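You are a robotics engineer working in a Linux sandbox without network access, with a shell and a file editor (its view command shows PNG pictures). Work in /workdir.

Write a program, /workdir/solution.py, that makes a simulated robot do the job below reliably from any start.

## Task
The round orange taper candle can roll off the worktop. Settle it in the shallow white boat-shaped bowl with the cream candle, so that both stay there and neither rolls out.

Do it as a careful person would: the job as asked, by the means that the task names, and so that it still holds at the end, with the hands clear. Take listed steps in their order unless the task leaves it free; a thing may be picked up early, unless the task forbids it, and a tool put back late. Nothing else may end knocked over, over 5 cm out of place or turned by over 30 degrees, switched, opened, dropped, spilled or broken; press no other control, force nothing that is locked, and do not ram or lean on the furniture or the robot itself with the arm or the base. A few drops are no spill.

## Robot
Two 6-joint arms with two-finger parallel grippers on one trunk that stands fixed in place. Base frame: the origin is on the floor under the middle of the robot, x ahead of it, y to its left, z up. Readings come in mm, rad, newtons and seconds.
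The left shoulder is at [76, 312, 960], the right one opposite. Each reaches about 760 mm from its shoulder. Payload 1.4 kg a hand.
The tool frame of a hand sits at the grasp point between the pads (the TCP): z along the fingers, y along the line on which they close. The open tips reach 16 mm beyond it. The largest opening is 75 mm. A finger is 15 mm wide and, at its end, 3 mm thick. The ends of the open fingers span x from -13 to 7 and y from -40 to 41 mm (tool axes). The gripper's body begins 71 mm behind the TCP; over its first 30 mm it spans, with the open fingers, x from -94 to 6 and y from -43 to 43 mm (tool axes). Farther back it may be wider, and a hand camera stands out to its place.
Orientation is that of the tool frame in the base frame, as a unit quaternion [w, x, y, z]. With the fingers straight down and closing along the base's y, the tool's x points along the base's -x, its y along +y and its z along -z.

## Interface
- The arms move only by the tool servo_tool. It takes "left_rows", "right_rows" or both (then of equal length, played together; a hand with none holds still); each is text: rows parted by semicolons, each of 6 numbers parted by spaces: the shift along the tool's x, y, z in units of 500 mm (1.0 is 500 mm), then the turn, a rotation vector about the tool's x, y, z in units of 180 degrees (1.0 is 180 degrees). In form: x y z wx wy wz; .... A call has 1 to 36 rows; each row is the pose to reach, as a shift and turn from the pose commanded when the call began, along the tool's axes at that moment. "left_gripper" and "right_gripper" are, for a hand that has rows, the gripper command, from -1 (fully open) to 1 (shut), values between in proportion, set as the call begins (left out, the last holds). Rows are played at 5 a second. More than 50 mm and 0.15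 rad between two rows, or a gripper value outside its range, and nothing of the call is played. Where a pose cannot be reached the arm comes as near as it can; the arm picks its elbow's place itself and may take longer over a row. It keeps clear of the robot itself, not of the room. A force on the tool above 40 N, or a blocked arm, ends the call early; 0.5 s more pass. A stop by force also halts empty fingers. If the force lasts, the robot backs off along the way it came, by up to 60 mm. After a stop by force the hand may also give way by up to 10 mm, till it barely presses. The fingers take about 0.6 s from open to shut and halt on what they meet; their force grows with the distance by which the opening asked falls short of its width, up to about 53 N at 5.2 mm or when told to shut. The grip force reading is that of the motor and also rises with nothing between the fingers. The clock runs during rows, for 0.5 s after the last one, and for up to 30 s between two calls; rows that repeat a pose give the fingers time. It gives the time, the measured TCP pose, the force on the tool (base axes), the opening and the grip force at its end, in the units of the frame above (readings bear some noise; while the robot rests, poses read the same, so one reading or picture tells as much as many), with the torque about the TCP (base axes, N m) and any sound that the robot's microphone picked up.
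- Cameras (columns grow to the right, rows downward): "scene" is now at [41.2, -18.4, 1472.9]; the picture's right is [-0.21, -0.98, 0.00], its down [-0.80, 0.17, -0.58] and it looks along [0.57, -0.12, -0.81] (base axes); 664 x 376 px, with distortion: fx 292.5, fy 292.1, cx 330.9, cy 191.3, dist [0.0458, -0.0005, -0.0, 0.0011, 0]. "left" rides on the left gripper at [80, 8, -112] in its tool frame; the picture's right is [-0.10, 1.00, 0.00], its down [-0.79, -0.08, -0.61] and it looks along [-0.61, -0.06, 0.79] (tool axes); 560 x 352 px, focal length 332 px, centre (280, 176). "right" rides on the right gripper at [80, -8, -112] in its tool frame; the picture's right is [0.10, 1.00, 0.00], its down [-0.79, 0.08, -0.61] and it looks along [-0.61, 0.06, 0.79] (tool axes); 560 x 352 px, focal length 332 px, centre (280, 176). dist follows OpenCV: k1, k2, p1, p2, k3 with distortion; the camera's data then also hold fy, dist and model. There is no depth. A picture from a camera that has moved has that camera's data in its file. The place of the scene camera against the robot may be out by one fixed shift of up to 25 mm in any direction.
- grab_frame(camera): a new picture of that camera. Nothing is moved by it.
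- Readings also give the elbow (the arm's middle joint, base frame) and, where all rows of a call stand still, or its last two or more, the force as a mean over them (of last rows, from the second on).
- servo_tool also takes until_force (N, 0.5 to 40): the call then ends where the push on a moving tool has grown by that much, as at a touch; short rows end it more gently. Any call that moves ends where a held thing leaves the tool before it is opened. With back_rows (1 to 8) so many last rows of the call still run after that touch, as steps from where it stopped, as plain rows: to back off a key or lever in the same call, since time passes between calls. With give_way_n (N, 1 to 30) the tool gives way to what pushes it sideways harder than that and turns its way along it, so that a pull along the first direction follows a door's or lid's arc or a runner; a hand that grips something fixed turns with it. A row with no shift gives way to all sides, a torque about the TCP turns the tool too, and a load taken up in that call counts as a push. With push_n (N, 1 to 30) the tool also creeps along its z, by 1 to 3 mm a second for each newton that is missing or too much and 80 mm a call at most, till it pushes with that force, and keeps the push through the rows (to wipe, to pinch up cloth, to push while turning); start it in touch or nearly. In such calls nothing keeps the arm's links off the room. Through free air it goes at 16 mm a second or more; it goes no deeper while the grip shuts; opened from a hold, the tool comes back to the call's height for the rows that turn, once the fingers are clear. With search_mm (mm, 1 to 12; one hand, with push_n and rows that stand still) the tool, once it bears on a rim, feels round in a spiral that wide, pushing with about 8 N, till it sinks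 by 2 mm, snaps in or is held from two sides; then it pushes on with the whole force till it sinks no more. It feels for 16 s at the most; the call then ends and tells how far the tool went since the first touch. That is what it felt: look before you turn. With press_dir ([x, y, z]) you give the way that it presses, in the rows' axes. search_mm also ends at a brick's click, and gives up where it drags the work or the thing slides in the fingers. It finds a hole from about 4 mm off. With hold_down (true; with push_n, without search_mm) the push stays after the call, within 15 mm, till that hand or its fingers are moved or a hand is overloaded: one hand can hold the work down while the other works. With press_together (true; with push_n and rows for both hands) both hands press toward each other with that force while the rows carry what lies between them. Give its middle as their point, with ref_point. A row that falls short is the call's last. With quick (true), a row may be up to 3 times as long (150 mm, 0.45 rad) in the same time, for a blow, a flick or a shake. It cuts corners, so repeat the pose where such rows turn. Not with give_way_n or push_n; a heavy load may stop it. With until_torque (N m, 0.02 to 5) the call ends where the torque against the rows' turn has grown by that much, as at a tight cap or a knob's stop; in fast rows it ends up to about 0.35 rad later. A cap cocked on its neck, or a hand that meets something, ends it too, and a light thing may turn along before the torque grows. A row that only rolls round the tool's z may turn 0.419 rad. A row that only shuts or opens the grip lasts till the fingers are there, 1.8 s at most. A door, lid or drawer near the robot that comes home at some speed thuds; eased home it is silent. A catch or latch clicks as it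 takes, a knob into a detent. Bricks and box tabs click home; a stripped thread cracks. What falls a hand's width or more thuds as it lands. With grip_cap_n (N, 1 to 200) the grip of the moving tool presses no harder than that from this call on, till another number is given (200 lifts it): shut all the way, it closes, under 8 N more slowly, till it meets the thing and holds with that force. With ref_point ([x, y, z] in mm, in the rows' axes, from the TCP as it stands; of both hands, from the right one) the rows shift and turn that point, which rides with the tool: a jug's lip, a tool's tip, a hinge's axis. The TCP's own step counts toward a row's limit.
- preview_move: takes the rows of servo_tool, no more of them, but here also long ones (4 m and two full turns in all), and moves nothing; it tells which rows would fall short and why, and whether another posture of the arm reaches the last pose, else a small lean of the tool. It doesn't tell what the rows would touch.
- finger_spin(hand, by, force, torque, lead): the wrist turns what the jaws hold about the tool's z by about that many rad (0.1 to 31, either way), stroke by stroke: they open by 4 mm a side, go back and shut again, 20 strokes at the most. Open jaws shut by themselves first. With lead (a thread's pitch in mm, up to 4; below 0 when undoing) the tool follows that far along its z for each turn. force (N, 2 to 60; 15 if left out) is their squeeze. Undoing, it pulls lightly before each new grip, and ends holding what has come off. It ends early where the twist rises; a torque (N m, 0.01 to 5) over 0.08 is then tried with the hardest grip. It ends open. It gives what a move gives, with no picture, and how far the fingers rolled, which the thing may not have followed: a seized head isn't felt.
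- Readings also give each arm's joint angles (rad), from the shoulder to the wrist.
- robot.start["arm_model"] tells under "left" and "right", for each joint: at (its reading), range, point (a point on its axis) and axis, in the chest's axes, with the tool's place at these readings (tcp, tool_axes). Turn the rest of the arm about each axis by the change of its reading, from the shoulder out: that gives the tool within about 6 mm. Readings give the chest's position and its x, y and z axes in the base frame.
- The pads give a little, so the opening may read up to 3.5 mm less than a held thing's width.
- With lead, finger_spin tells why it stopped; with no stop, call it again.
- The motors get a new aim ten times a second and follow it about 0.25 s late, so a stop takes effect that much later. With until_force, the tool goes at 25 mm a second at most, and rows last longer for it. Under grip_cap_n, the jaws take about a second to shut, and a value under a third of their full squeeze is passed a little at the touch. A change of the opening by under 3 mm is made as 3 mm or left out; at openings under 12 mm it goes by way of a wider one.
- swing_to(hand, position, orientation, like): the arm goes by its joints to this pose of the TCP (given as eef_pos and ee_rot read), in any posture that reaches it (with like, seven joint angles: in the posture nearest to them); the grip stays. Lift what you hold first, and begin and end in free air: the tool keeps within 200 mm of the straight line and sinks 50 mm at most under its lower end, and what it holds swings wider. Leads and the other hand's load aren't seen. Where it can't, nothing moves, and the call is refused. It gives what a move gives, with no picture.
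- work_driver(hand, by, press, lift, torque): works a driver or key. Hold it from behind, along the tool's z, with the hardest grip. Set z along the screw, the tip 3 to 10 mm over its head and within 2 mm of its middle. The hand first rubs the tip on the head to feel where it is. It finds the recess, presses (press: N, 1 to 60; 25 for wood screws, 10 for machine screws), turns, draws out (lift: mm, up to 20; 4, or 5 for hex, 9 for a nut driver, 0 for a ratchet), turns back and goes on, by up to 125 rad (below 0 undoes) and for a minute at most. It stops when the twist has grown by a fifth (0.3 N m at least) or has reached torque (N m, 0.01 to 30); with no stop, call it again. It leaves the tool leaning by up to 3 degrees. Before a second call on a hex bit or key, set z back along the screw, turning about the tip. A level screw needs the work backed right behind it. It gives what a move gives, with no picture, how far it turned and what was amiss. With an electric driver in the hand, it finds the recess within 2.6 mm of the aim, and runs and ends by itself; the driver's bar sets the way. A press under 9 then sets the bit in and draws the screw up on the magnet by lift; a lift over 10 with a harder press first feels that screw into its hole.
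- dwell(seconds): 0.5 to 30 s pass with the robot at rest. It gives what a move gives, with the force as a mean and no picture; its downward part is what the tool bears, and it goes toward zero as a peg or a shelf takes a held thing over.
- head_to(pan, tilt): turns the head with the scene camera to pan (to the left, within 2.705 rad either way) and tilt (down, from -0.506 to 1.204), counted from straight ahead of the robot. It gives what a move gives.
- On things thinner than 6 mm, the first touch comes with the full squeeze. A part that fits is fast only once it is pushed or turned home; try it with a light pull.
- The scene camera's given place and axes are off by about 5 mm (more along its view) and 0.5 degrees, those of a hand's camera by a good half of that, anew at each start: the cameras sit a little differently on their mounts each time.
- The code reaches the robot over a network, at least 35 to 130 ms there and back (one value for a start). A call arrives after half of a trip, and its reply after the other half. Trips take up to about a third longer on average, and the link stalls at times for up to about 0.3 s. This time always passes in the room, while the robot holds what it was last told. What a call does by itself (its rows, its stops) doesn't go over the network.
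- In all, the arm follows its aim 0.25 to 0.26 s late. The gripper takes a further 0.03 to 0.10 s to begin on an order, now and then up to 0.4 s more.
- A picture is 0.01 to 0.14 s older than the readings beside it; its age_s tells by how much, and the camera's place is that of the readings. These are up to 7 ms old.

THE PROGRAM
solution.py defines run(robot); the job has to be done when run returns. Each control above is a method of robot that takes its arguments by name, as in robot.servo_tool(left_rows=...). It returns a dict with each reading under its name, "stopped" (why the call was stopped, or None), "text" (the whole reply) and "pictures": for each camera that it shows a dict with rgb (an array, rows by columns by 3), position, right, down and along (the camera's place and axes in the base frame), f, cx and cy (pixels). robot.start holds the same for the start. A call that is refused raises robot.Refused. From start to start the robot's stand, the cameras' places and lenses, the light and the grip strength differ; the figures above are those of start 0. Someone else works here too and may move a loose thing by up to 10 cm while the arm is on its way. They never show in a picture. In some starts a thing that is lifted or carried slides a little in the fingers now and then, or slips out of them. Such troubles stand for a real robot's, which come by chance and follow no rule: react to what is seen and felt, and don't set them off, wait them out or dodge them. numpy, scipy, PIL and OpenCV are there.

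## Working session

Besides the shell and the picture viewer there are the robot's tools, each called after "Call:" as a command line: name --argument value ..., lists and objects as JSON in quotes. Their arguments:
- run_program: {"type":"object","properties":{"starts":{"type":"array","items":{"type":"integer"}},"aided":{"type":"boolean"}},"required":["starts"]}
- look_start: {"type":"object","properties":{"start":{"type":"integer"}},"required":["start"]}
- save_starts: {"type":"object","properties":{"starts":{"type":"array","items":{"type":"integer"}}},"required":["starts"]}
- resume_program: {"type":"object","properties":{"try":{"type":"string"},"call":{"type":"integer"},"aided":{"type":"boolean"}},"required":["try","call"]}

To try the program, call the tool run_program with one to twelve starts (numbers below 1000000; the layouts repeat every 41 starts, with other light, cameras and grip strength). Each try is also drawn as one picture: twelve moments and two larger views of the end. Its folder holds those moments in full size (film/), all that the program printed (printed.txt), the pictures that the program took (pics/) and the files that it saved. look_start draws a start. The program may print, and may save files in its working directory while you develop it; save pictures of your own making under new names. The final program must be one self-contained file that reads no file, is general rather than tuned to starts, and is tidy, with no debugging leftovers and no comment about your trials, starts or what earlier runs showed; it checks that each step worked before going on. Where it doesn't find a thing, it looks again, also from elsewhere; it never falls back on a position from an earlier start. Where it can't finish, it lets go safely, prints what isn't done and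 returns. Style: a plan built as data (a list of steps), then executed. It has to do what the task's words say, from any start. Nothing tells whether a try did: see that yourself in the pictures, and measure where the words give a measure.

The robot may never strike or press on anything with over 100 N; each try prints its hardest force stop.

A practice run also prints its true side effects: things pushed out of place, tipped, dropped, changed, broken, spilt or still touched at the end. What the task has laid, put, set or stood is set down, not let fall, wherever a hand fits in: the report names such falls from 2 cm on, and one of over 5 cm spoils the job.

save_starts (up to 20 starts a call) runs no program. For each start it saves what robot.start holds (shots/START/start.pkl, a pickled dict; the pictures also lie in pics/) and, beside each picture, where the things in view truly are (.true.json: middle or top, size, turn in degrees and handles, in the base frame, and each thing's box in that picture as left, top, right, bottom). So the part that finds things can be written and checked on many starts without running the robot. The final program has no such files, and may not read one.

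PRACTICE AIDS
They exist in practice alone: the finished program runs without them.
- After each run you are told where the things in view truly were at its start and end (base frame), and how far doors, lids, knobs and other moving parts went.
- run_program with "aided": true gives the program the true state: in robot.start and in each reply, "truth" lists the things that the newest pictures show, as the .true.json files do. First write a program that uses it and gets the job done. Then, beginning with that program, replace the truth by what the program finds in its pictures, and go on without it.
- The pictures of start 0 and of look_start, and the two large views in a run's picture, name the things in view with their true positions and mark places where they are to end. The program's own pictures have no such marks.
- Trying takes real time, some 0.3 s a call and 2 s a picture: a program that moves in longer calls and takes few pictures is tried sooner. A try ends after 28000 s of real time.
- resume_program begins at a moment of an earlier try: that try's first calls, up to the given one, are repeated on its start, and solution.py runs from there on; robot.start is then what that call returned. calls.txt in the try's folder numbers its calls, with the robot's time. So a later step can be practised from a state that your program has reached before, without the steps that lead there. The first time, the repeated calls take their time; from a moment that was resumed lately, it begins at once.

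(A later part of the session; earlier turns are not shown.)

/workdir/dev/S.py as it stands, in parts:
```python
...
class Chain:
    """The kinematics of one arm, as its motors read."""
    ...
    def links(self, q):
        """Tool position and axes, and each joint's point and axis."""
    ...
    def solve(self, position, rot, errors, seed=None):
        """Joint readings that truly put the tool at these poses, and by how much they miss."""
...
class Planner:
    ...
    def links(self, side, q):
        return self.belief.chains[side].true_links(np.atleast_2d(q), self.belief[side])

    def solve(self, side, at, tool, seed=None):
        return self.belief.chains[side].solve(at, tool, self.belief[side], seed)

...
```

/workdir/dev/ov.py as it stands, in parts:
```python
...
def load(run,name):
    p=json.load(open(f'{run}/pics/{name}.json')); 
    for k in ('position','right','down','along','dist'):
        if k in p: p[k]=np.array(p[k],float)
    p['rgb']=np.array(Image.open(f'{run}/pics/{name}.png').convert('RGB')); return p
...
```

```bash
cd /workdir/dev; cat > fr.py <<'E'
import pickle,numpy as np,S
np.set_printoptions(precision=2,suppress=True,linewidth=220)
for n in (1,5,2):
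    st,L=pickle.load(open(f'../runs/007_start{n}/fric.pkl','rb')); ch=S.Chain(st,'right')
    c=L[0][0].copy(); q0=c.copy(); print(n,np.degrees(c)); X=[];Y=[]
    for k,(q,dq,r) in enumerate(L):
        c=c+dq; q1=np.array(r['right_joint angles'])[ch.JOINTS]
        at,tool,p,ax=(x[0] for x in ch.links(q1[None])); F=np.array(r.get('right_mean force',r['right_wrist_force'])); T=np.array(r['right_ft_torque'])
        tau=np.cross(ax,at-p)@F/1000+ax@T
        X.append(tau);Y.append(np.degrees(c-q1))
        if n==1 and (k%2 or k>33) and k<46: print(k,np.degrees(dq),np.degrees(q1-q),'c-q',np.degrees(c-q1),'tau',tau)
    X=np.array(X);Y=np.array(Y)
    print('play half',(Y[:37].max(0)-Y[:37].min(0))/2,'tau',X[:37].min(0),X[:37].max(0),'deg/Nm',np.array([np.polyfit(X[:37,j],Y[:37,j],1)[0] for j in range(6)]),'res',np.array([np.std(Y[:,j]-np.polyval(np.polyfit(X[:,j],Y[:,j],1),X[:,j])) for j in range(6)]))
E
python fr.py
```

```text
1 [ 38.27  40.91  42.97  59.87 107.09  37.87]
1 [ 0.35 -0.35  0.35  0.35  0.35  0.35] [0.52 0.   0.52 0.4  0.52 0.34] c-q [-0.04 -0.7   0.07  0.07 -0.1   0.36] tau [-0.65  0.47  0.75  0.66  0.15 -0.15]
3 [ 0.35 -0.35  0.35  0.35  0.35  0.35] [ 0.17 -0.11  0.52 -0.11  0.11  0.17] c-q [ 0.08 -1.17  0.25  0.08 -0.03  0.48] tau [-0.38  0.21 -0.16 -0.36  0.09 -0.03]
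5 [ 0.35 -0.35  0.35  0.35  0.35  0.35] [ 0.17 -0.4   0.57  0.    0.23  0.23] c-q [ 0.09 -1.47  0.5   0.15 -0.02  0.55] tau [ 0.2  -1.09 -2.34 -2.3  -0.08  0.27]
7 [ 0.35 -0.35  0.35  0.35  0.35  0.35] [ 0.46 -0.46  0.4   0.74  0.52  0.52] c-q [-0.01 -1.71  1.2  -0.75 -0.24  0.45] tau [-0.23 -0.01 -0.63 -0.8   0.02  0.08]
9 [-0.35  0.35 -0.35 -0.35 -0.35 -0.35] [-0.11  0.   -0.17  0.   -0.11  0.  ] c-q [-0.42 -1.01  1.07 -0.94 -0.59 -0.13] tau [-0.14  1.31  2.04  1.77  0.03 -0.2 ]
11 [-0.35  0.35 -0.35 -0.35 -0.35 -0.35] [-0.29  0.29 -1.09  0.23 -0.11 -0.34] c-q [-0.32 -1.17  2.14 -1.24 -0.72 -0.2 ] tau [ 0.3   0.34  0.87  0.91 -0.08 -0.06]
13 [-0.35  0.35 -0.35 -0.35 -0.35 -0.35] [-0.23  0.   -0.29 -0.11 -0.11 -0.23] c-q [-0.5  -0.41  0.07 -0.1  -1.02 -0.1 ] tau [-0.23  1.41  2.29  2.04  0.09 -0.18]
15 [-0.35  0.35 -0.35 -0.35 -0.35 -0.35] [-0.34  0.46 -0.46  0.   -0.11 -0.17] c-q [-0.4  -0.97  1.55 -1.15 -0.92 -0.23] tau [-0.26  1.4   2.4   2.25  0.09 -0.22]
17 [-0.35  0.35 -0.35 -0.35 -0.35 -0.35] [-0.52  0.92 -1.32  0.23 -0.69 -0.29] c-q [-0.41 -1.31  2.28 -1.33 -0.64 -0.24] tau [ 0.32  0.33  0.7   0.73 -0.07 -0.03]
19 [-0.35  0.35 -0.35 -0.35 -0.35 -0.35] [-0.29  0.06  0.97 -1.32 -0.17 -0.46] c-q [-0.43 -1.06  1.18 -0.71 -0.94 -0.25] tau [ 0.01  1.03  1.65  1.52 -0.01 -0.1 ]
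21 [-0.35  0.35 -0.35 -0.35 -0.35 -0.35] [-0.4   0.29  0.34 -0.69 -0.57 -0.29] c-q [-0.44 -0.99  1.45 -0.95 -0.84 -0.32] tau [-0.01  1.63  2.47  2.25  0.   -0.15]
23 [ 0.35 -0.35  0.35  0.35  0.35  0.35] [0.17 0.   0.52 0.57 0.   0.  ] c-q [-0.02 -1.58  1.06 -0.6  -0.14  0.26] tau [-0.23  1.1   1.34  1.07  0.07 -0.16]
25 [ 0.35 -0.35  0.35  0.35  0.35  0.35] [ 0.34 -0.17  0.11  0.23  0.17  0.4 ] c-q [ 0.1  -2.11  0.96 -0.13  0.39  0.39] tau [ 0.09 -0.33 -1.25 -1.45 -0.04  0.1 ]
27 [ 0.35 -0.35  0.35  0.35  0.35  0.35] [ 0.29 -0.86  1.32  0.11  0.17  0.57] c-q [ 0.   -1.72  0.34  0.06 -0.11  0.29] tau [-0.07  0.11 -0.46 -0.69 -0.02  0.01]
29 [ 0.35 -0.35  0.35  0.35  0.35  0.35] [ 0.29 -0.52  0.97 -0.11  0.17  0.23] c-q [-0.1  -1.9   0.87 -0.22 -0.1   0.36] tau [ 0.13 -1.16 -2.31 -2.24 -0.06  0.22]
31 [ 0.35 -0.35  0.35  0.35  0.35  0.35] [ 0.4  -0.52  0.8  -0.11  0.17  0.17] c-q [-0.15 -1.8   0.88 -0.43 -0.09  0.48] tau [ 0.3  -1.3  -2.54 -2.44 -0.11  0.28]
33 [ 0.35 -0.35  0.35  0.35  0.35  0.35] [ 0.4  -0.29 -0.17  0.97  0.52  0.4 ] c-q [-0.13 -2.21  1.76 -1.11 -0.02  0.27] tau [-0.27  1.11  1.02  0.59 -0.   -0.12]
34 [0. 0. 0. 0. 0. 0.] [0. 0. 0. 0. 0. 0.] c-q [-0.13 -2.21  1.76 -1.11 -0.02  0.27] tau [-0.3   0.8   0.7   0.37  0.06 -0.11]
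35 [0. 0. 0. 0. 0. 0.] [0. 0. 0. 0. 0. 0.] c-q [-0.13 -2.21  1.76 -1.11 -0.02  0.27] tau [-0.12  0.68  0.63  0.35 -0.03 -0.08]
36 [0. 0. 0. 0. 0. 0.] [0. 0. 0. 0. 0. 0.] c-q [-0.13 -2.21  1.76 -1.11 -0.02  0.27] tau [-0.26  0.71  0.64  0.36  0.05 -0.1 ]
37 [ 0.8  -0.33 -0.09  0.42  1.    1.45] [ 0.57 -0.34  0.29 -0.06  0.69  1.38] c-q [ 0.09 -2.2   1.38 -0.64  0.29  0.34] tau [ 0.12 -1.03 -2.16 -2.13 -0.01  0.23]
38 [ 0.54  1.94 -0.21 -0.26 -1.15  1.78] [ 0.63  0.23 -0.23 -0.23 -0.4   1.72] c-q [-0.   -0.49  1.39 -0.66 -0.46  0.4 ] tau [-0.34 -0.98 -0.73 -0.3   0.18 -0.02]
39 [ 1.27 -0.21 -0.47 -0.86  0.35 -0.36] [ 1.26  0.92 -0.86 -0.52  0.11  0.11] c-q [ 0.01 -1.61  1.78 -1.01 -0.23 -0.08] tau [-0.26  0.    0.    0.01  0.08 -0.01]
40 [-3.12 -2.96  1.22 -0.09 -0.31  0.7 ] [-2.75 -1.6   1.2  -0.4  -0.11  0.4 ] c-q [-0.36 -2.97  1.8  -0.7  -0.42  0.22] tau [ 0.22  0.76  0.1  -0.38 -0.11  0.04]
41 [-0.36  0.74  0.54  2.27  1.11  0.73] [-0.34 -0.34  0.57  2.12  0.63  0.4 ] c-q [-0.37 -1.89  1.76 -0.56  0.06  0.55] tau [ 0.28  0.62  0.62  0.39 -0.14 -0.05]
42 [ 0.43 -0.42 -1.66 -0.71  0.4  -1.  ] [ 0.23  0.11 -2.46  0.23  0.69 -0.11] c-q [-0.18 -2.42  2.57 -1.5  -0.23 -0.34] tau [-0.29  0.06  0.   -0.03  0.02 -0.01]
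43 [ 1.03 -1.68 -2.09 -0.98 -1.32 -1.4 ] [ 0.97 -1.78 -1.43 -1.32 -1.03 -1.38] c-q [-0.12 -2.33  1.91 -1.16 -0.51 -0.37] tau [-0.01  0.   -0.66 -0.88 -0.02  0.12]
44 [ 0.45 -0.72 -0.37  0.25  0.8   1.03] [ 0.34 -0.52 -0.52  0.4   0.23  0.57] c-q [-0.01 -2.54  2.06 -1.3   0.06  0.09] tau [-0.09 -0.13 -0.78 -0.98 -0.02  0.08]
45 [-0.15 -1.38  0.57  0.75  1.92 -2.16] [ 0.06 -1.78  1.2   0.17  2.01 -1.78] c-q [-0.21 -2.14  1.43 -0.73 -0.03 -0.29] tau [ 0.51 -1.28 -2.41 -2.35 -0.21  0.36]
play half [0.35 0.94 1.22 0.92 0.73 0.49] tau [-0.65 -1.3  -2.54 -2.44 -0.13 -0.25] [0.42 1.7  2.72 2.52 0.15 0.28] deg/Nm [-0.17  0.18  0.12 -0.18 -0.74  0.88] res [0.19 0.6  0.61 0.43 0.36 0.3 ]
5 [ 40.91  46.12  33.52  62.62 106.11  42.4 ]
play half [0.43 0.65 1.31 0.9  0.6  0.55] tau [-0.61 -1.38 -2.4  -2.49 -0.13 -0.35] [0.52 1.85 2.84 2.85 0.18 0.34] deg/Nm [-0.6   0.15  0.28 -0.2   1.92  0.64] res [0.19 0.48 0.58 0.38 0.33 0.28]
2 [ 33.69  65.6   13.41  86.52 100.73  33.69]
play half [1.19 4.87 6.64 6.12 2.13 1.3 ] tau [ -0.28 -10.39  -4.83  -0.7   -0.29  -0.38] [ 3.17 -5.41 -2.29  1.05  0.67  0.25] deg/Nm [-0.67 -1.62  3.51 -1.47 -3.07 -4.05] res [0.48 1.99 4.57 3.24 0.91 0.58]
```

```bash
cd /workdir/dev; cat > fr.py <<'E'
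import pickle,numpy as np,S
from scipy.spatial.transform import Rotation as Rot
np.set_printoptions(precision=2,suppress=True,linewidth=220)
for n in (1,):
    st,L=pickle.load(open(f'../runs/007_start{n}/fric.pkl','rb')); ch=S.Chain(st,'right')
    p,R=(x[0] for x in ch.links(L[0][0][None])[:2]); c=L[0][0]
    for k,(q,dq,r) in enumerate(L):
        a,T=ch.links(np.array([q,q+dq]))[:2]; dp=(a[1]-a[0])@T[0]; p=p+R@dp; R=R@T[0].T@T[1]
        c=ch.solve(p[None],R[None],np.zeros(15),c)[0][0]
        q1=np.array(r['right_joint angles'])[ch.JOINTS]; at,tool,pp,ax=(x[0] for x in ch.links(q1[None]))
        F=np.array(r.get('right_mean force',r['right_wrist_force'])); Tq=np.array(r['right_ft_torque'])
        if k<48: print(k,'want',(a[1]-a[0]).round(1),'got',(at-a[0]).round(1),'meas-cmd',(at-p).round(1),np.degrees(Rot.from_matrix(tool@R.T).as_rotvec()).round(1),'c-q',np.degrees(c-q1),'F',F.round(1),Tq)
E
python fr.py
```

```text
0 want [-3.4  0.5  0.5] got [-1.7  0.4 -1.1] meas-cmd [ 1.7 -0.2 -1.6] [-0.2 -0.   0.2] c-q [ 0.12 -0.35  0.24  0.12  0.06  0.35] F [-4.  -3.8 -2.4] [0.03 0.01 0.02]
1 want [-3.4  0.5  0.5] got [-4.1  1.3 -3.7] meas-cmd [ 0.9  0.6 -5.8] [-0.6  0.3  0.3] c-q [-0.04 -0.69  0.05  0.08 -0.1   0.36] F [-1.1 -2.5 -1.2] [0.03 0.01 0.07]
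2 want [-3.4  0.5  0.6] got [-3.9  0.1 -0.2] meas-cmd [ 0.4  0.2 -6.6] [-0.9  0.5  0.2] c-q [-0.09 -0.92  0.38 -0.36 -0.27  0.31] F [-2.9 -3.  -2.6] [0.06 0.01 0.06]
3 want [-3.3  0.4  0.6] got [-1.5  0.6 -1.8] meas-cmd [ 2.3  0.4 -8.9] [-0.8  0.6  0.3] c-q [ 0.09 -1.15  0.21  0.11 -0.03  0.48] F [ 1.8  0.3 -0.3] [ 0.02 -0.03  0.07]
4 want [-3.3  0.4  0.6] got [-3.8  1.7 -0.2] meas-cmd [ 1.8  1.6 -9.7] [-1.   0.7  0.3] c-q [-0.07 -1.49  0.65 -0.16 -0.13  0.43] F [ 0.3 -0.5 -1.4] [0.07 0.03 0.06]
5 want [-3.3  0.4  0.6] got [-2.  -0.3  0.3] meas-cmd [  3.2   1.  -10. ] [-0.9  0.6  0.3] c-q [ 0.11 -1.43  0.4   0.21 -0.    0.55] F [7.  5.7 3.3] [0.01 0.04 0.03]
6 want [-3.3  0.3  0.6] got [-3.   0.3  1. ] meas-cmd [ 3.5  0.9 -9.5] [-1.   0.6  0.3] c-q [ 0.12 -1.76  1.12 -0.28 -0.05  0.62] F [3.8 3.4 1.4] [0.04 0.04 0.05]
7 want [-3.3  0.3  0.6] got [-5.  -0.3  0.7] meas-cmd [ 1.9  0.3 -9.4] [-1.2  0.8  0.2] c-q [ 0.02 -1.63  1.03 -0.66 -0.21  0.45] F [3.1 1.8 0.5] [0.02 0.05 0.03]
8 want [ 3.3 -0.3 -0.6] got [2.8 1.1 3.2] meas-cmd [ 1.3  1.7 -5.7] [-0.8  0.3  0.2] c-q [-0.16 -1.29  1.1  -0.5  -0.34  0.22] F [3.2 3.4 1.9] [-0.01 -0.02 -0.04]
9 want [ 3.3 -0.3 -0.6] got [ 0.8 -0.3  1. ] meas-cmd [-1.2  1.7 -4.1] [-0.9  0.4 -0. ] c-q [-0.4  -0.95  0.94 -0.86 -0.58 -0.13] F [-5.  -4.2 -3.5] [-0.01 -0.03 -0.02]
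10 want [ 3.3 -0.3 -0.6] got [ 5.7  0.1 -0.1] meas-cmd [ 1.1  2.2 -3.7] [-0.5  0.1 -0.2] c-q [-0.24 -1.16  1.27 -0.58 -0.47 -0.18] F [-1.2 -0.6 -0.7] [ 0.02 -0.09 -0.11]
11 want [ 3.3 -0.4 -0.6] got [ 2.9 -0.9  3.4] meas-cmd [0.7 1.7 0.3] [-0.5 -0.2 -0.2] c-q [-0.3  -1.1   2.02 -1.16 -0.71 -0.18] F [-3.4 -1.8 -1.3] [ 0.02 -0.03 -0.03]
12 want [ 3.3 -0.4 -0.6] got [ 3.2 -0.2 -6.4] meas-cmd [ 0.5  1.9 -5.5] [-0.8 -0.  -0. ] c-q [-0.36 -0.69  0.01  0.21 -0.78  0.04] F [2.5 3.  1.5] [-0.01 -0.02 -0.07]
13 want [ 3.4 -0.5 -0.6] got [ 1.9 -0.9  1.9] meas-cmd [-0.9  1.4 -3. ] [-0.9 -0.2 -0.2] c-q [-0.48 -0.34 -0.05 -0.03 -1.01 -0.07] F [-6.  -4.7 -3.8] [-0.01 -0.03 -0.09]
14 want [ 3.4 -0.5 -0.6] got [4.2 0.1 2.2] meas-cmd [-0.   2.  -0.3] [-0.5 -0.2 -0. ] c-q [-0.37 -0.78  1.3  -0.71 -0.68 -0.01] F [-3.9 -2.7 -2. ] [ 0.04 -0.06 -0.04]
15 want [ 3.4 -0.5 -0.6] got [ 3.  -1.5 -1.5] meas-cmd [-0.4  1.  -1.2] [-0.8 -0.  -0.3] c-q [-0.38 -0.88  1.42 -1.06 -0.91 -0.18] F [-6.7 -5.3 -3.9] [ 0.01 -0.04 -0.06]
16 want [ 3.4 -0.6 -0.6] got [3.  1.1 1. ] meas-cmd [-0.8  2.6  0.3] [-0.6 -0.4 -0.1] c-q [-0.55 -0.64  1.18 -0.66 -0.98 -0.12] F [-0.6  0.3  0.5] [-0.03 -0.02 -0.03]
17 want [ 3.4 -0.6 -0.5] got [ 4.2 -0.6 -1.1] meas-cmd [ 0.1  2.5 -0.2] [-0.5 -0.1 -0.1] c-q [-0.38 -1.2   2.14 -1.24 -0.64 -0.17] F [-2.7 -1.  -0.9] [-0.03  0.02 -0.06]
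18 want [ 3.4 -0.6 -0.6] got [ 3.2 -1.7 -0.3] meas-cmd [-0.   1.4  0. ] [-0.6  0.  -0.3] c-q [-0.33 -1.25  2.37 -1.59 -0.76 -0.29] F [-7.6 -5.7 -4.5] [ 0.02 -0.03 -0.04]
19 want [ 3.4 -0.7 -0.6] got [ 3.6 -0.5 -4. ] meas-cmd [ 0.2  1.6 -3.4] [-0.8 -0.  -0.3] c-q [-0.4  -0.95  1.05 -0.62 -0.94 -0.17] F [-4.8 -3.2 -2.6] [ 0.02  0.01 -0.07]
20 want [ 3.4 -0.7 -0.5] got [ 3.1 -0.5  4.3] meas-cmd [-0.   1.8  1.5] [-0.6 -0.4 -0.3] c-q [-0.46 -0.94  2.01 -1.2  -1.07 -0.17] F [-7.1 -5.2 -3.9] [ 0.   -0.07 -0.11]
21 want [ 3.4 -0.7 -0.5] got [ 3.  -0.7 -3.6] meas-cmd [-0.3  1.7 -1.5] [-0.6 -0.  -0.3] c-q [-0.4  -0.87  1.31 -0.86 -0.84 -0.22] F [-7.  -4.6 -4.1] [ 0.03 -0.01 -0.09]
22 want [-3.4  0.7  0.5] got [-1.1  0.7 -2. ] meas-cmd [ 2.   1.7 -4. ] [-0.5  0.  -0.1] c-q [-0.17 -1.11  1.1  -0.28 -0.49  0.  ] F [3.7 2.9 2.2] [-0.02  0.   -0.06]
23 want [-3.4  0.7  0.5] got [-3.6 -0.6 -4.4] meas-cmd [ 1.7  0.4 -8.9] [-0.9  0.7  0.2] c-q [ 0.01 -1.46  0.92 -0.5  -0.14  0.35] F [-2.6 -2.4 -2.4] [-0.04  0.01  0.02]
24 want [-3.4  0.7  0.6] got [-2.5  1.  -4.2] meas-cmd [  2.5   0.7 -13.7] [-1.   1.1  0.4] c-q [ 0.13 -1.8   0.56 -0.14  0.22  0.53] F [7.1 4.9 2.6] [0. 0. 0.]
25 want [-3.4  0.7  0.6] got [-2.7  1.8  0.6] meas-cmd [  3.2   1.8 -13.7] [-0.8  1.1  0.5] c-q [ 0.15 -1.96  0.76  0.    0.4   0.48] F [4.9 3.5 1.2] [-0.01 -0.04  0.07]
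26 want [-3.4  0.6  0.6] got [-2.6  0.6  1.7] meas-cmd [  4.    1.8 -12.5] [-1.2  0.6  0.3] c-q [-0.01 -2.05  1.07 -0.02 -0.27  0.6 ] F [7.4 5.3 2.4] [ 0.02 -0.02  0.05]
27 want [-3.4  0.6  0.6] got [-4.8 -0.5 -0.2] meas-cmd [  2.6   0.7 -13.2] [-1.1  0.9  0.2] c-q [ 0.06 -1.52  0.05  0.24 -0.09  0.38] F [2.6 1.5 0. ] [ 0.02 -0.03  0.09]
28 want [-3.4  0.6  0.6] got [-3.8  1.6  3. ] meas-cmd [  2.2   1.8 -10.8] [-1.1  0.8  0.2] c-q [-0.1  -1.87  1.18 -0.49 -0.25  0.33] F [-3.1 -3.2 -3.2] [ 0.01 -0.01  0.04]
29 want [-3.3  0.5  0.6] got [-3.2  0.4 -0.9] meas-cmd [  2.3   1.8 -12.2] [-1.   0.8  0.4] c-q [-0.04 -1.69  0.53 -0.01 -0.06  0.45] F [7.  5.4 3.3] [-0.01  0.05  0.06]
30 want [-3.3  0.5  0.6] got [-4.1 -0.8  1.6] meas-cmd [  1.5   0.4 -11.1] [-1.3  1.   0.2] c-q [-0.02 -1.74  0.97 -0.67 -0.22  0.4 ] F [ 1.2  0.4 -0.5] [-0.02  0.03  0.06]
31 want [-3.3  0.4  0.6] got [-3.5  1.4  0.2] meas-cmd [  1.3   1.4 -11.5] [-1.2  0.9  0.5] c-q [-0.07 -1.56  0.5  -0.2  -0.03  0.57] F [7.3 6.1 3.7] [0.   0.06 0.03]
32 want [-3.3  0.4  0.6] got [-2.6  1.3 -0.6] meas-cmd [  2.1   2.3 -12.7] [-1.   1.1  0.4] c-q [-0.   -1.9   0.82 -0.23  0.21  0.41] F [4.8 3.4 1.3] [-0.02  0.    0.03]
33 want [-3.3  0.4  0.6] got [-4.2 -0.3  2.1] meas-cmd [  1.3   1.6 -11.2] [-1.1  1.1  0.4] c-q [-0.05 -1.95  1.31 -0.84  0.05  0.36] F [-0.8 -1.5 -2.4] [0.02 0.02 0.07]
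34 want [0. 0. 0.] got [0. 0. 0.] meas-cmd [  1.3   1.6 -11.2] [-1.1  1.1  0.4] c-q [-0.05 -1.95  1.31 -0.84  0.05  0.36] F [-0.4 -1.2 -1.8] [ 0.01 -0.04  0.06]
35 want [0. 0. 0.] got [0. 0. 0.] meas-cmd [  1.3   1.6 -11.2] [-1.1  1.1  0.4] c-q [-0.05 -1.95  1.31 -0.84  0.05  0.36] F [-0.6 -1.  -1.6] [ 0.06 -0.03  0.08]
36 want [0. 0. 0.] got [0. 0. 0.] meas-cmd [  1.3   1.6 -11.2] [-1.1  1.1  0.4] c-q [-0.05 -1.95  1.31 -0.84  0.05  0.36] F [-0.4 -1.  -1.5] [-0.02  0.    0.05]
37 want [-4.1  3.4  3.4] got [-2.7  3.1  1.9] meas-cmd [  2.7   1.3 -12.6] [-0.9  1.2  0.4] c-q [ 0.19 -1.93  0.91 -0.35  0.39  0.43] F [6.4 5.2 3. ] [-0.01 -0.01  0.03]
38 want [ -2.5  10.3 -16. ] got [-3.   8.  -0.2] meas-cmd [ 1.8 -1.3  3. ] [-0.3 -0.5  0.1] c-q [ 0.09 -0.2   0.91 -0.39 -0.36  0.48] F [ 0.8 -0.2  2. ] [-0.04 -0.01  0.01]
39 want [-3.9 10.9  6.4] got [-3.6 12.3 -2.1] meas-cmd [ 2.1  0.1 -5.6] [-0.6  0.5 -0.2] c-q [ 0.1  -1.31  1.26 -0.71 -0.12  0.02] F [ 0.3 -0.4  0. ] [0.   0.01 0.  ]
40 want [ 13.2 -25.7  19.5] got [ 13.7 -21.7   8. ] meas-cmd [  2.6   4.3 -16.9] [-1.6  1.1  0.3] c-q [-0.31 -2.65  1.24 -0.38 -0.37  0.32] F [ 1.6  1.7 -1.2] [ 0.   -0.02  0.03]
41 want [ -3.1 -10.7 -13.3] got [ -4.5 -10.1  -3.9] meas-cmd [ 1.   4.5 -7.2] [-0.7  0.5  0.9] c-q [-0.32 -1.57  1.22 -0.24  0.08  0.63] F [-1.3 -0.4 -1.4] [0.03 0.   0.04]
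42 want [ 2.7  5.3 14.9] got [ 3.6  3.1 13.5] meas-cmd [ 1.9  2.6 -8.7] [-0.8  0.9 -0.2] c-q [-0.12 -2.11  2.03 -1.18 -0.17 -0.26] F [ 0.6 -0.3 -0. ] [0.03 0.07 0.03]
43 want [-4.4 13.  29. ] got [-3.6 11.8 26.6] meas-cmd [  3.2   1.8 -11.2] [-1.   0.9 -0.4] c-q [-0.05 -2.12  1.56 -0.91 -0.45 -0.28] F [3.  2.3 0.8] [ 0.    0.01 -0.01]
44 want [-2.5  1.1  8.8] got [-2.7  1.4  7.1] meas-cmd [  3.    2.3 -12.8] [-1.2  1.3  0.1] c-q [ 0.06 -2.36  1.74 -1.08  0.13  0.18] F [3.3 2.2 1.1] [0.02 0.   0.07]
45 want [ -0.9 -11.6   7.6] got [-1.8 -9.9  8.6] meas-cmd [  2.4   4.1 -11.5] [-0.7  1.   0. ] c-q [-0.14 -1.96  1.11 -0.49  0.04 -0.2 ] F [6.2 6.  4.6] [0.06 0.08 0.  ]
46 want [1.4 5.4 8.7] got [ 0.1  3.1 16.2] meas-cmd [ 1.2  2.  -4.1] [-0.1  0.6 -0.1] c-q [-0.01 -1.12  1.19 -0.66  0.17 -0.27] F [-3.3 -4.3 -3.9] [0.04 0.03 0.05]
47 want [  5.8 -11.   44.4] got [ 5.7 -7.2 34.9] meas-cmd [  1.5   5.9 -13.7] [-1.1  1.5  0.3] c-q [-0.35 -2.29  1.49 -1.13  0.05 -0.14] F [2.3 2.8 0.5] [ 0.01  0.05 -0.01]
```

```bash
cd /workdir/dev && ls -la && cat build.sh && wc -l p*.py && cat p1_model.py
```

```text
total 20696
drwxr-xr-x 2 agent agent     4096 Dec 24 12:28 .
drwxr-xr-x 7 agent agent     4096 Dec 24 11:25 ..
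-rw-r--r-- 1 agent agent    65975 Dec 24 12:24 S.py
-rw-r--r-- 1 agent agent     2060 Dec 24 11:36 ba.pkl
-rw-r--r-- 1 agent agent     6612 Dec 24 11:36 ba.py
-rw-r--r-- 1 agent agent      244 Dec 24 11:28 body.pkl
-rw-r--r-- 1 agent agent      252 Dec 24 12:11 build.sh
-rw-r--r-- 1 agent agent      911 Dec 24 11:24 cam.py
-rw-r--r-- 1 agent agent     1014 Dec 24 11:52 dbg.py
-rw-r--r-- 1 agent agent     4003 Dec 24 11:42 feas.py
-rw-r--r-- 1 agent agent     2703 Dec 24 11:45 feas2.py
-rw-r--r-- 1 agent agent     2092 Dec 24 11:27 fitbody.py
-rw-r--r-- 1 agent agent     3949 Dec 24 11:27 fitshape.py
-rw-r--r-- 1 agent agent      911 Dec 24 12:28 fr.py
-rw-r--r-- 1 agent agent  3884736 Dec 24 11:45 grid.npy
-rw-r--r-- 1 agent agent     1232 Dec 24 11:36 jo.py
-rw-r--r-- 1 agent agent     1517 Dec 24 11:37 jo2.py
-rw-r--r-- 1 agent agent     3077 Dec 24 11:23 kin.py
-rw-r--r-- 1 agent agent     1831 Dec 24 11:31 mkexp.py
-rw-r--r-- 1 agent agent      945 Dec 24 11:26 ov.py
-rw-r--r-- 1 agent agent    10063 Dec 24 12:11 p1_model.py
-rw-r--r-- 1 agent agent    24420 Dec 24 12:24 p2_see.py
-rw-r--r-- 1 agent agent    16151 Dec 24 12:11 p3_plan.py
-rw-r--r-- 1 agent agent    15341 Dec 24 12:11 p4_job.py
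-rw-r--r-- 1 agent agent     3173 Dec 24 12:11 p5_debug.py
-rw-r--r-- 1 agent agent      956 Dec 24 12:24 replay.py
-rw-r--r-- 1 agent agent 17044998 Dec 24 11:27 shape.pkl
-rw-r--r-- 1 agent agent      475 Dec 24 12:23 show.py
-rw-r--r-- 1 agent agent     2346 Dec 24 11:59 t_batch.py
-rw-r--r-- 1 agent agent     1108 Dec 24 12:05 t_hand.py
-rw-r--r-- 1 agent agent     1830 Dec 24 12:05 t_plan.py
-rw-r--r-- 1 agent agent      937 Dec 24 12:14 t_scene.py
-rw-r--r-- 1 agent agent     1895 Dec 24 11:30 views.pkl
-rw-r--r-- 1 agent agent     1895 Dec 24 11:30 views.py
-rw-r--r-- 1 agent agent      568 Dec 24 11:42 wall.py
cd /workdir/dev; cat p1_model.py p2_see.py p3_plan.py p4_job.py > S.py; cp S.py ../solution.py; [ "$1" = debug ] && cat p5_debug.py >> ../solution.py; python -c "import sys; sys.path.insert(0,'..'); import solution" ; wc -l S.py; rm -rf ../__pycache__
  223 p1_model.py
  459 p2_see.py
  276 p3_plan.py
  330 p4_job.py
   48 p5_debug.py
 1336 total
"""Settle the orange taper candle in the boat-shaped bowl, with the cream candle.

One Gaussian belief holds the places of the things together with the errors of the arms and
cameras; every picture refines it by matching outlines to edges. Grips and arm poses are
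searched against that belief for reach and clearance. Units: mm and rad, in the base frame.
"""
import cv2
import numpy as np
from scipy import ndimage
from scipy.spatial import cKDTree
from scipy.spatial.transform import Rotation

DEG = np.pi / 180
UP = np.array([0.0, 0.0, 1.0])
RNG = np.random.default_rng(0)

# ------------------------------------------------------------------ shapes

# A candle's frame sits at its middle, with x toward the wick. Rows: x, radius.
CANDLE_PROFILE = np.array([(-120, 9.7), (-85, 10.0), (20, 9.1), (60, 7.9), (109, 5.6), (120, 2.0)])
CANDLE_X = np.linspace(-114, 116, 24)
CANDLE_R = np.interp(CANDLE_X, *CANDLE_PROFILE.T)
LYING_HEIGHT, LYING_SLOPE = 8.6, -1.4 * DEG

# The bowl's frame sits under its middle, with x along its length. Its sides dip under its ends.
BOWL_RADII, BOWL_HEIGHT, BOWL_DIP, BOWL_WALL = np.array([154.4, 107.4]), 95.0, 12.0, 4.0
BOWL_PROFILE = np.array([(0, 0), (.4, .001), (.58, .05), (.65, .1), (.735, .2), (.795, .3),
                         (.845, .4), (.885, .5), (.915, .6), (.965, .8), (1, 1)])

# The worktop's frame sits at its front right corner: x inward along the cabinet, y to the left.
USUAL_WORKTOP_HEIGHT, WORKTOP_THICKNESS = 910.0, 60.0

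# A finger's cross-sections in the tool frame. Rows: z, thickness, least x.
FINGER = [(14, 3, -9), (7, 4, -13), (0, 5, -17), (-8, 7, -25), (-17, 10, -35), (-27, 14, -47),
          (-38, 18, -60), (-48, 22, -72), (-57, 25, -90)]
FINGER_CORNER = np.array([5.5, 0.0, 16.0])
FULL_OPENING = 75.0


def rim_points(angle):
    return np.stack([BOWL_RADII[0] * np.cos(angle), BOWL_RADII[1] * np.sin(angle),
                     BOWL_HEIGHT - BOWL_DIP * np.sin(angle) ** 2], -1)


def bowl_section(points):
    """For points in the bowl's frame: share of the way out to the rim, and wall and rim heights."""
    unit = points[..., :2] / BOWL_RADII
    share = np.linalg.norm(unit, axis=-1) + 1e-9
    rim = BOWL_HEIGHT - BOWL_DIP * (unit[..., 1] / share) ** 2
    return share, rim * np.interp(share, *BOWL_PROFILE.T), rim


class BowlField:
    """Distance from points in the bowl's frame to its shell, from a table for one quarter."""
    STEP, SHAPE, FAR = 4.0, (72, 60, 58), 125.0

    def __init__(self):
        rim = rim_points(np.linspace(0, np.pi / 2, 70))
        at = np.linspace(0, len(BOWL_PROFILE) - 1, 70)
        rings = [np.interp(at, np.arange(len(BOWL_PROFILE)), column) for column in BOWL_PROFILE.T]
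        shell = np.concatenate([rim * [share, share, height] for share, height in zip(*rings)])
        nodes = np.moveaxis(np.indices(self.SHAPE), 0, -1) * self.STEP
        self.table = np.minimum(cKDTree(shell).query(nodes, distance_upper_bound=self.FAR)[0], self.FAR)

    def __call__(self, points):
        index = np.moveaxis(np.abs(points) / self.STEP, -1, 0)
        return ndimage.map_coordinates(self.table, index, order=1, cval=self.FAR)


def hand_parts(gap):
    """The hand as named groups of spheres (x, y, z, radius) in the tool frame."""
    parts = {name: [(x, sign * (gap / 2 + y), z, 2.0) for z, thick, back in FINGER
                    for x in np.linspace(4, back, (4 - back) // 12 + 2) for y in {thick - 2, 1}
                    if y == thick - 2 or x in (4, back)]
             for name, sign in (("finger", 1), ("thumb", -1))}
    parts["body"] = [(x, y, z, 6.0) for x in np.linspace(0, -88, 7)
                     for z, half in ((-63, 44), (-80, 37), (-95, 37))
                     for y in np.linspace(-half, half, 5 if x == 0 else 2)]
    parts["wrist"] = [(-44, 0, z, 36) for z in (-125, -160, -195)]
    parts["camera"] = [(x, 0, -124, 11) for x in range(-5, 75, 15)] + [(87, 0, -121, 24)]
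    return {name: np.array(spheres, float) for name, spheres in parts.items()}


# ------------------------------------------------------------------ geometry, on stacks of poses

def unit(v):
    return v / (np.linalg.norm(v, axis=-1, keepdims=True) + 1e-12)


def turn(rotvec):
    return Rotation.from_rotvec(rotvec).as_matrix()


def euler(axes, *angles):
    return Rotation.from_euler(axes, np.stack(np.broadcast_arrays(*angles), -1)).as_matrix()


def inverse(rot):
    return np.swapaxes(rot, -1, -2)


def rotate(rot, v):
    return (rot @ v[..., None])[..., 0]


def out_of(frame, points):
    """Points given in a frame (origin, axes), expressed in its parent."""
    return points @ inverse(frame[1]) + frame[0][..., None, :]


def into(frame, points):
    return (points - frame[0][..., None, :]) @ frame[1]


def direction(azimuth, slope):
    return np.stack([np.cos(azimuth) * np.cos(slope), np.sin(azimuth) * np.cos(slope), np.sin(slope)], -1)


def line_values(middle, axis):
    """A candle as the belief stores it: middle, azimuth and slope."""
    return np.concatenate([middle, np.arctan2(axis[..., 1:2], axis[..., :1]), np.arcsin(axis[..., 2:])], -1)


def line_of(values):
    return values[..., :3], direction(values[..., 3], values[..., 4])


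def carried(frame, line):
    """A line (middle, axis) given in a frame, expressed in its parent."""
    return frame[0] + rotate(frame[1], line[0]), rotate(frame[1], line[1])


def undone(frame):
    return -rotate(inverse(frame[1]), frame[0]), inverse(frame[1])


def candle_spine(middle, axis):
    return middle[..., None, :] + CANDLE_X[:, None] * axis[..., None, :]


def rod_distance(points, start, end, radii):
    """Distance to a rod whose radii are spread evenly from its start to its end."""
    share = np.clip((points - start) @ (end - start) / np.sum((end - start) ** 2), 0, 1)
    offset = points - start - share[..., None] * (end - start)
    return np.linalg.norm(offset, axis=-1) - np.interp(share, np.linspace(0, 1, len(radii)), radii)


def corner_distance(a, b):
    """Signed distance to the quarter in which a and b are both negative."""
    return np.hypot(np.maximum(a, 0), np.maximum(b, 0)) + np.minimum(np.maximum(a, b), 0)


def short(value, wanted):
    return np.maximum(0, wanted - value)


def grid(*axes):
    return np.stack(np.meshgrid(*axes, indexing="ij"), -1).reshape(-1, len(axes))


def evolve(cost, crowd, spread, rounds=14, low=-np.inf, high=np.inf):
    """Minimise cost, which rates a stack of vectors, beginning with the given crowd."""
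    costs = np.concatenate([cost(part) for part in np.array_split(crowd, len(crowd) // 3000 + 1)])
    for k in range(rounds):
        best = np.argsort(costs)[:24]
        a, b, c = crowd[best][RNG.integers(0, len(best), (3, 240))]
        noise = RNG.normal(size=a.shape) * spread * RNG.uniform(0.2, 1, (len(a), 1)) * 0.1 ** (k / rounds)
        children = np.clip(a + RNG.uniform(0, 0.8, (len(a), 1)) * (b - c) + noise, low, high)
        crowd, costs = np.r_[crowd[best], children], np.r_[costs[best], cost(children)]
    return crowd[np.argmin(costs)], costs.min()


class Chain:
    """The kinematics of one arm, as its motors read."""
    JOINTS = [0, 1, 3, 4, 5, 6]
    LIMIT_MARGIN, LEAST_ELBOW_BEND = 0.09, 0.42

    def __init__(self, start, side):
        model = start["arm_model"][side]
        chest = np.array(start["chest position"]), np.array(start["chest axes"], float).T
        self.at = np.array(model["at"])[self.JOINTS]
        self.points = out_of(chest, np.array(model["point"])[self.JOINTS])
        self.axes = unit(np.array(model["axis"])[self.JOINTS]) @ chest[1].T
        self.tcp = out_of(chest, np.array([model["tcp"]]))[0]
        self.tool = Rotation.from_matrix(chest[1] @ np.array(model["tool_axes"]).T).as_matrix()
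        self.low, self.high = (np.array(model["range"])[self.JOINTS] + [self.LIMIT_MARGIN, -self.LIMIT_MARGIN]).T
        self.low[2] = self.LEAST_ELBOW_BEND
        self.home = np.array([0.0, 0.14, 2.06, np.pi - 2.2, np.pi / 2, 0.0])

    def links(self, q):
        """Tool position and axes, and each joint's point and axis."""
        rot, shift, points, axes = np.tile(np.eye(3), (len(q), 1, 1)), np.zeros((len(q), 3)), [], []
        for angle, point, axis in zip((q - self.at).T, self.points, self.axes):
            points.append(rot @ point + shift)
            axes.append(rot @ axis)
            rot = rot @ turn(angle[:, None] * axis)
            shift = points[-1] - rot @ point
        return rot @ self.tcp + shift, rot @ self.tool, np.stack(points, 1), np.stack(axes, 1)

    def true_links(self, q, errors):
        """The same with the arm's errors: joint offsets, which move the tool least at home, and a shift."""
        offsets = np.atleast_2d(errors)[:, :6]
        shift = errors[..., 6:9] + self.links(self.home[None])[0] - self.links(self.home + offsets)[0]
        position, rot, points, axes = self.links(q + offsets)
        return position + shift, rot, points + shift[:, None], axes

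    def solve(self, position, rot, errors, seed=None):
        """Joint readings that truly put the tool at these poses, and by how much they miss."""
        offsets = errors[:6]
        position = position - self.true_links(self.home[None], errors)[0] + self.links((self.home + offsets)[None])[0]
        q = np.broadcast_to([0.3, 0.6, 1.0, 0.8, np.pi / 2, 0.0] if seed is None else seed, (len(position), 6))
        for _ in range(12):
            at, tool, points, axes = self.links(q + offsets)
            miss = np.c_[position - at, 200 * Rotation.from_matrix(rot @ inverse(tool)).as_rotvec()]
            effect = np.concatenate([np.cross(axes, at[:, None] - points), 200 * axes], 2)
            wish = (effect @ miss[..., None])[..., 0]
            effect[(q <= self.low) & (wish < 0) | (q >= self.high) & (wish > 0)] = 0
            step = np.linalg.solve(effect @ inverse(effect) + 100 * np.eye(6), effect @ miss[..., None])[..., 0]
            step *= 0.5 / np.maximum(0.5, np.abs(step).max(1, keepdims=True))
            q = np.clip(q + step, self.low, self.high)
        return q, np.linalg.norm(miss, axis=1)
```

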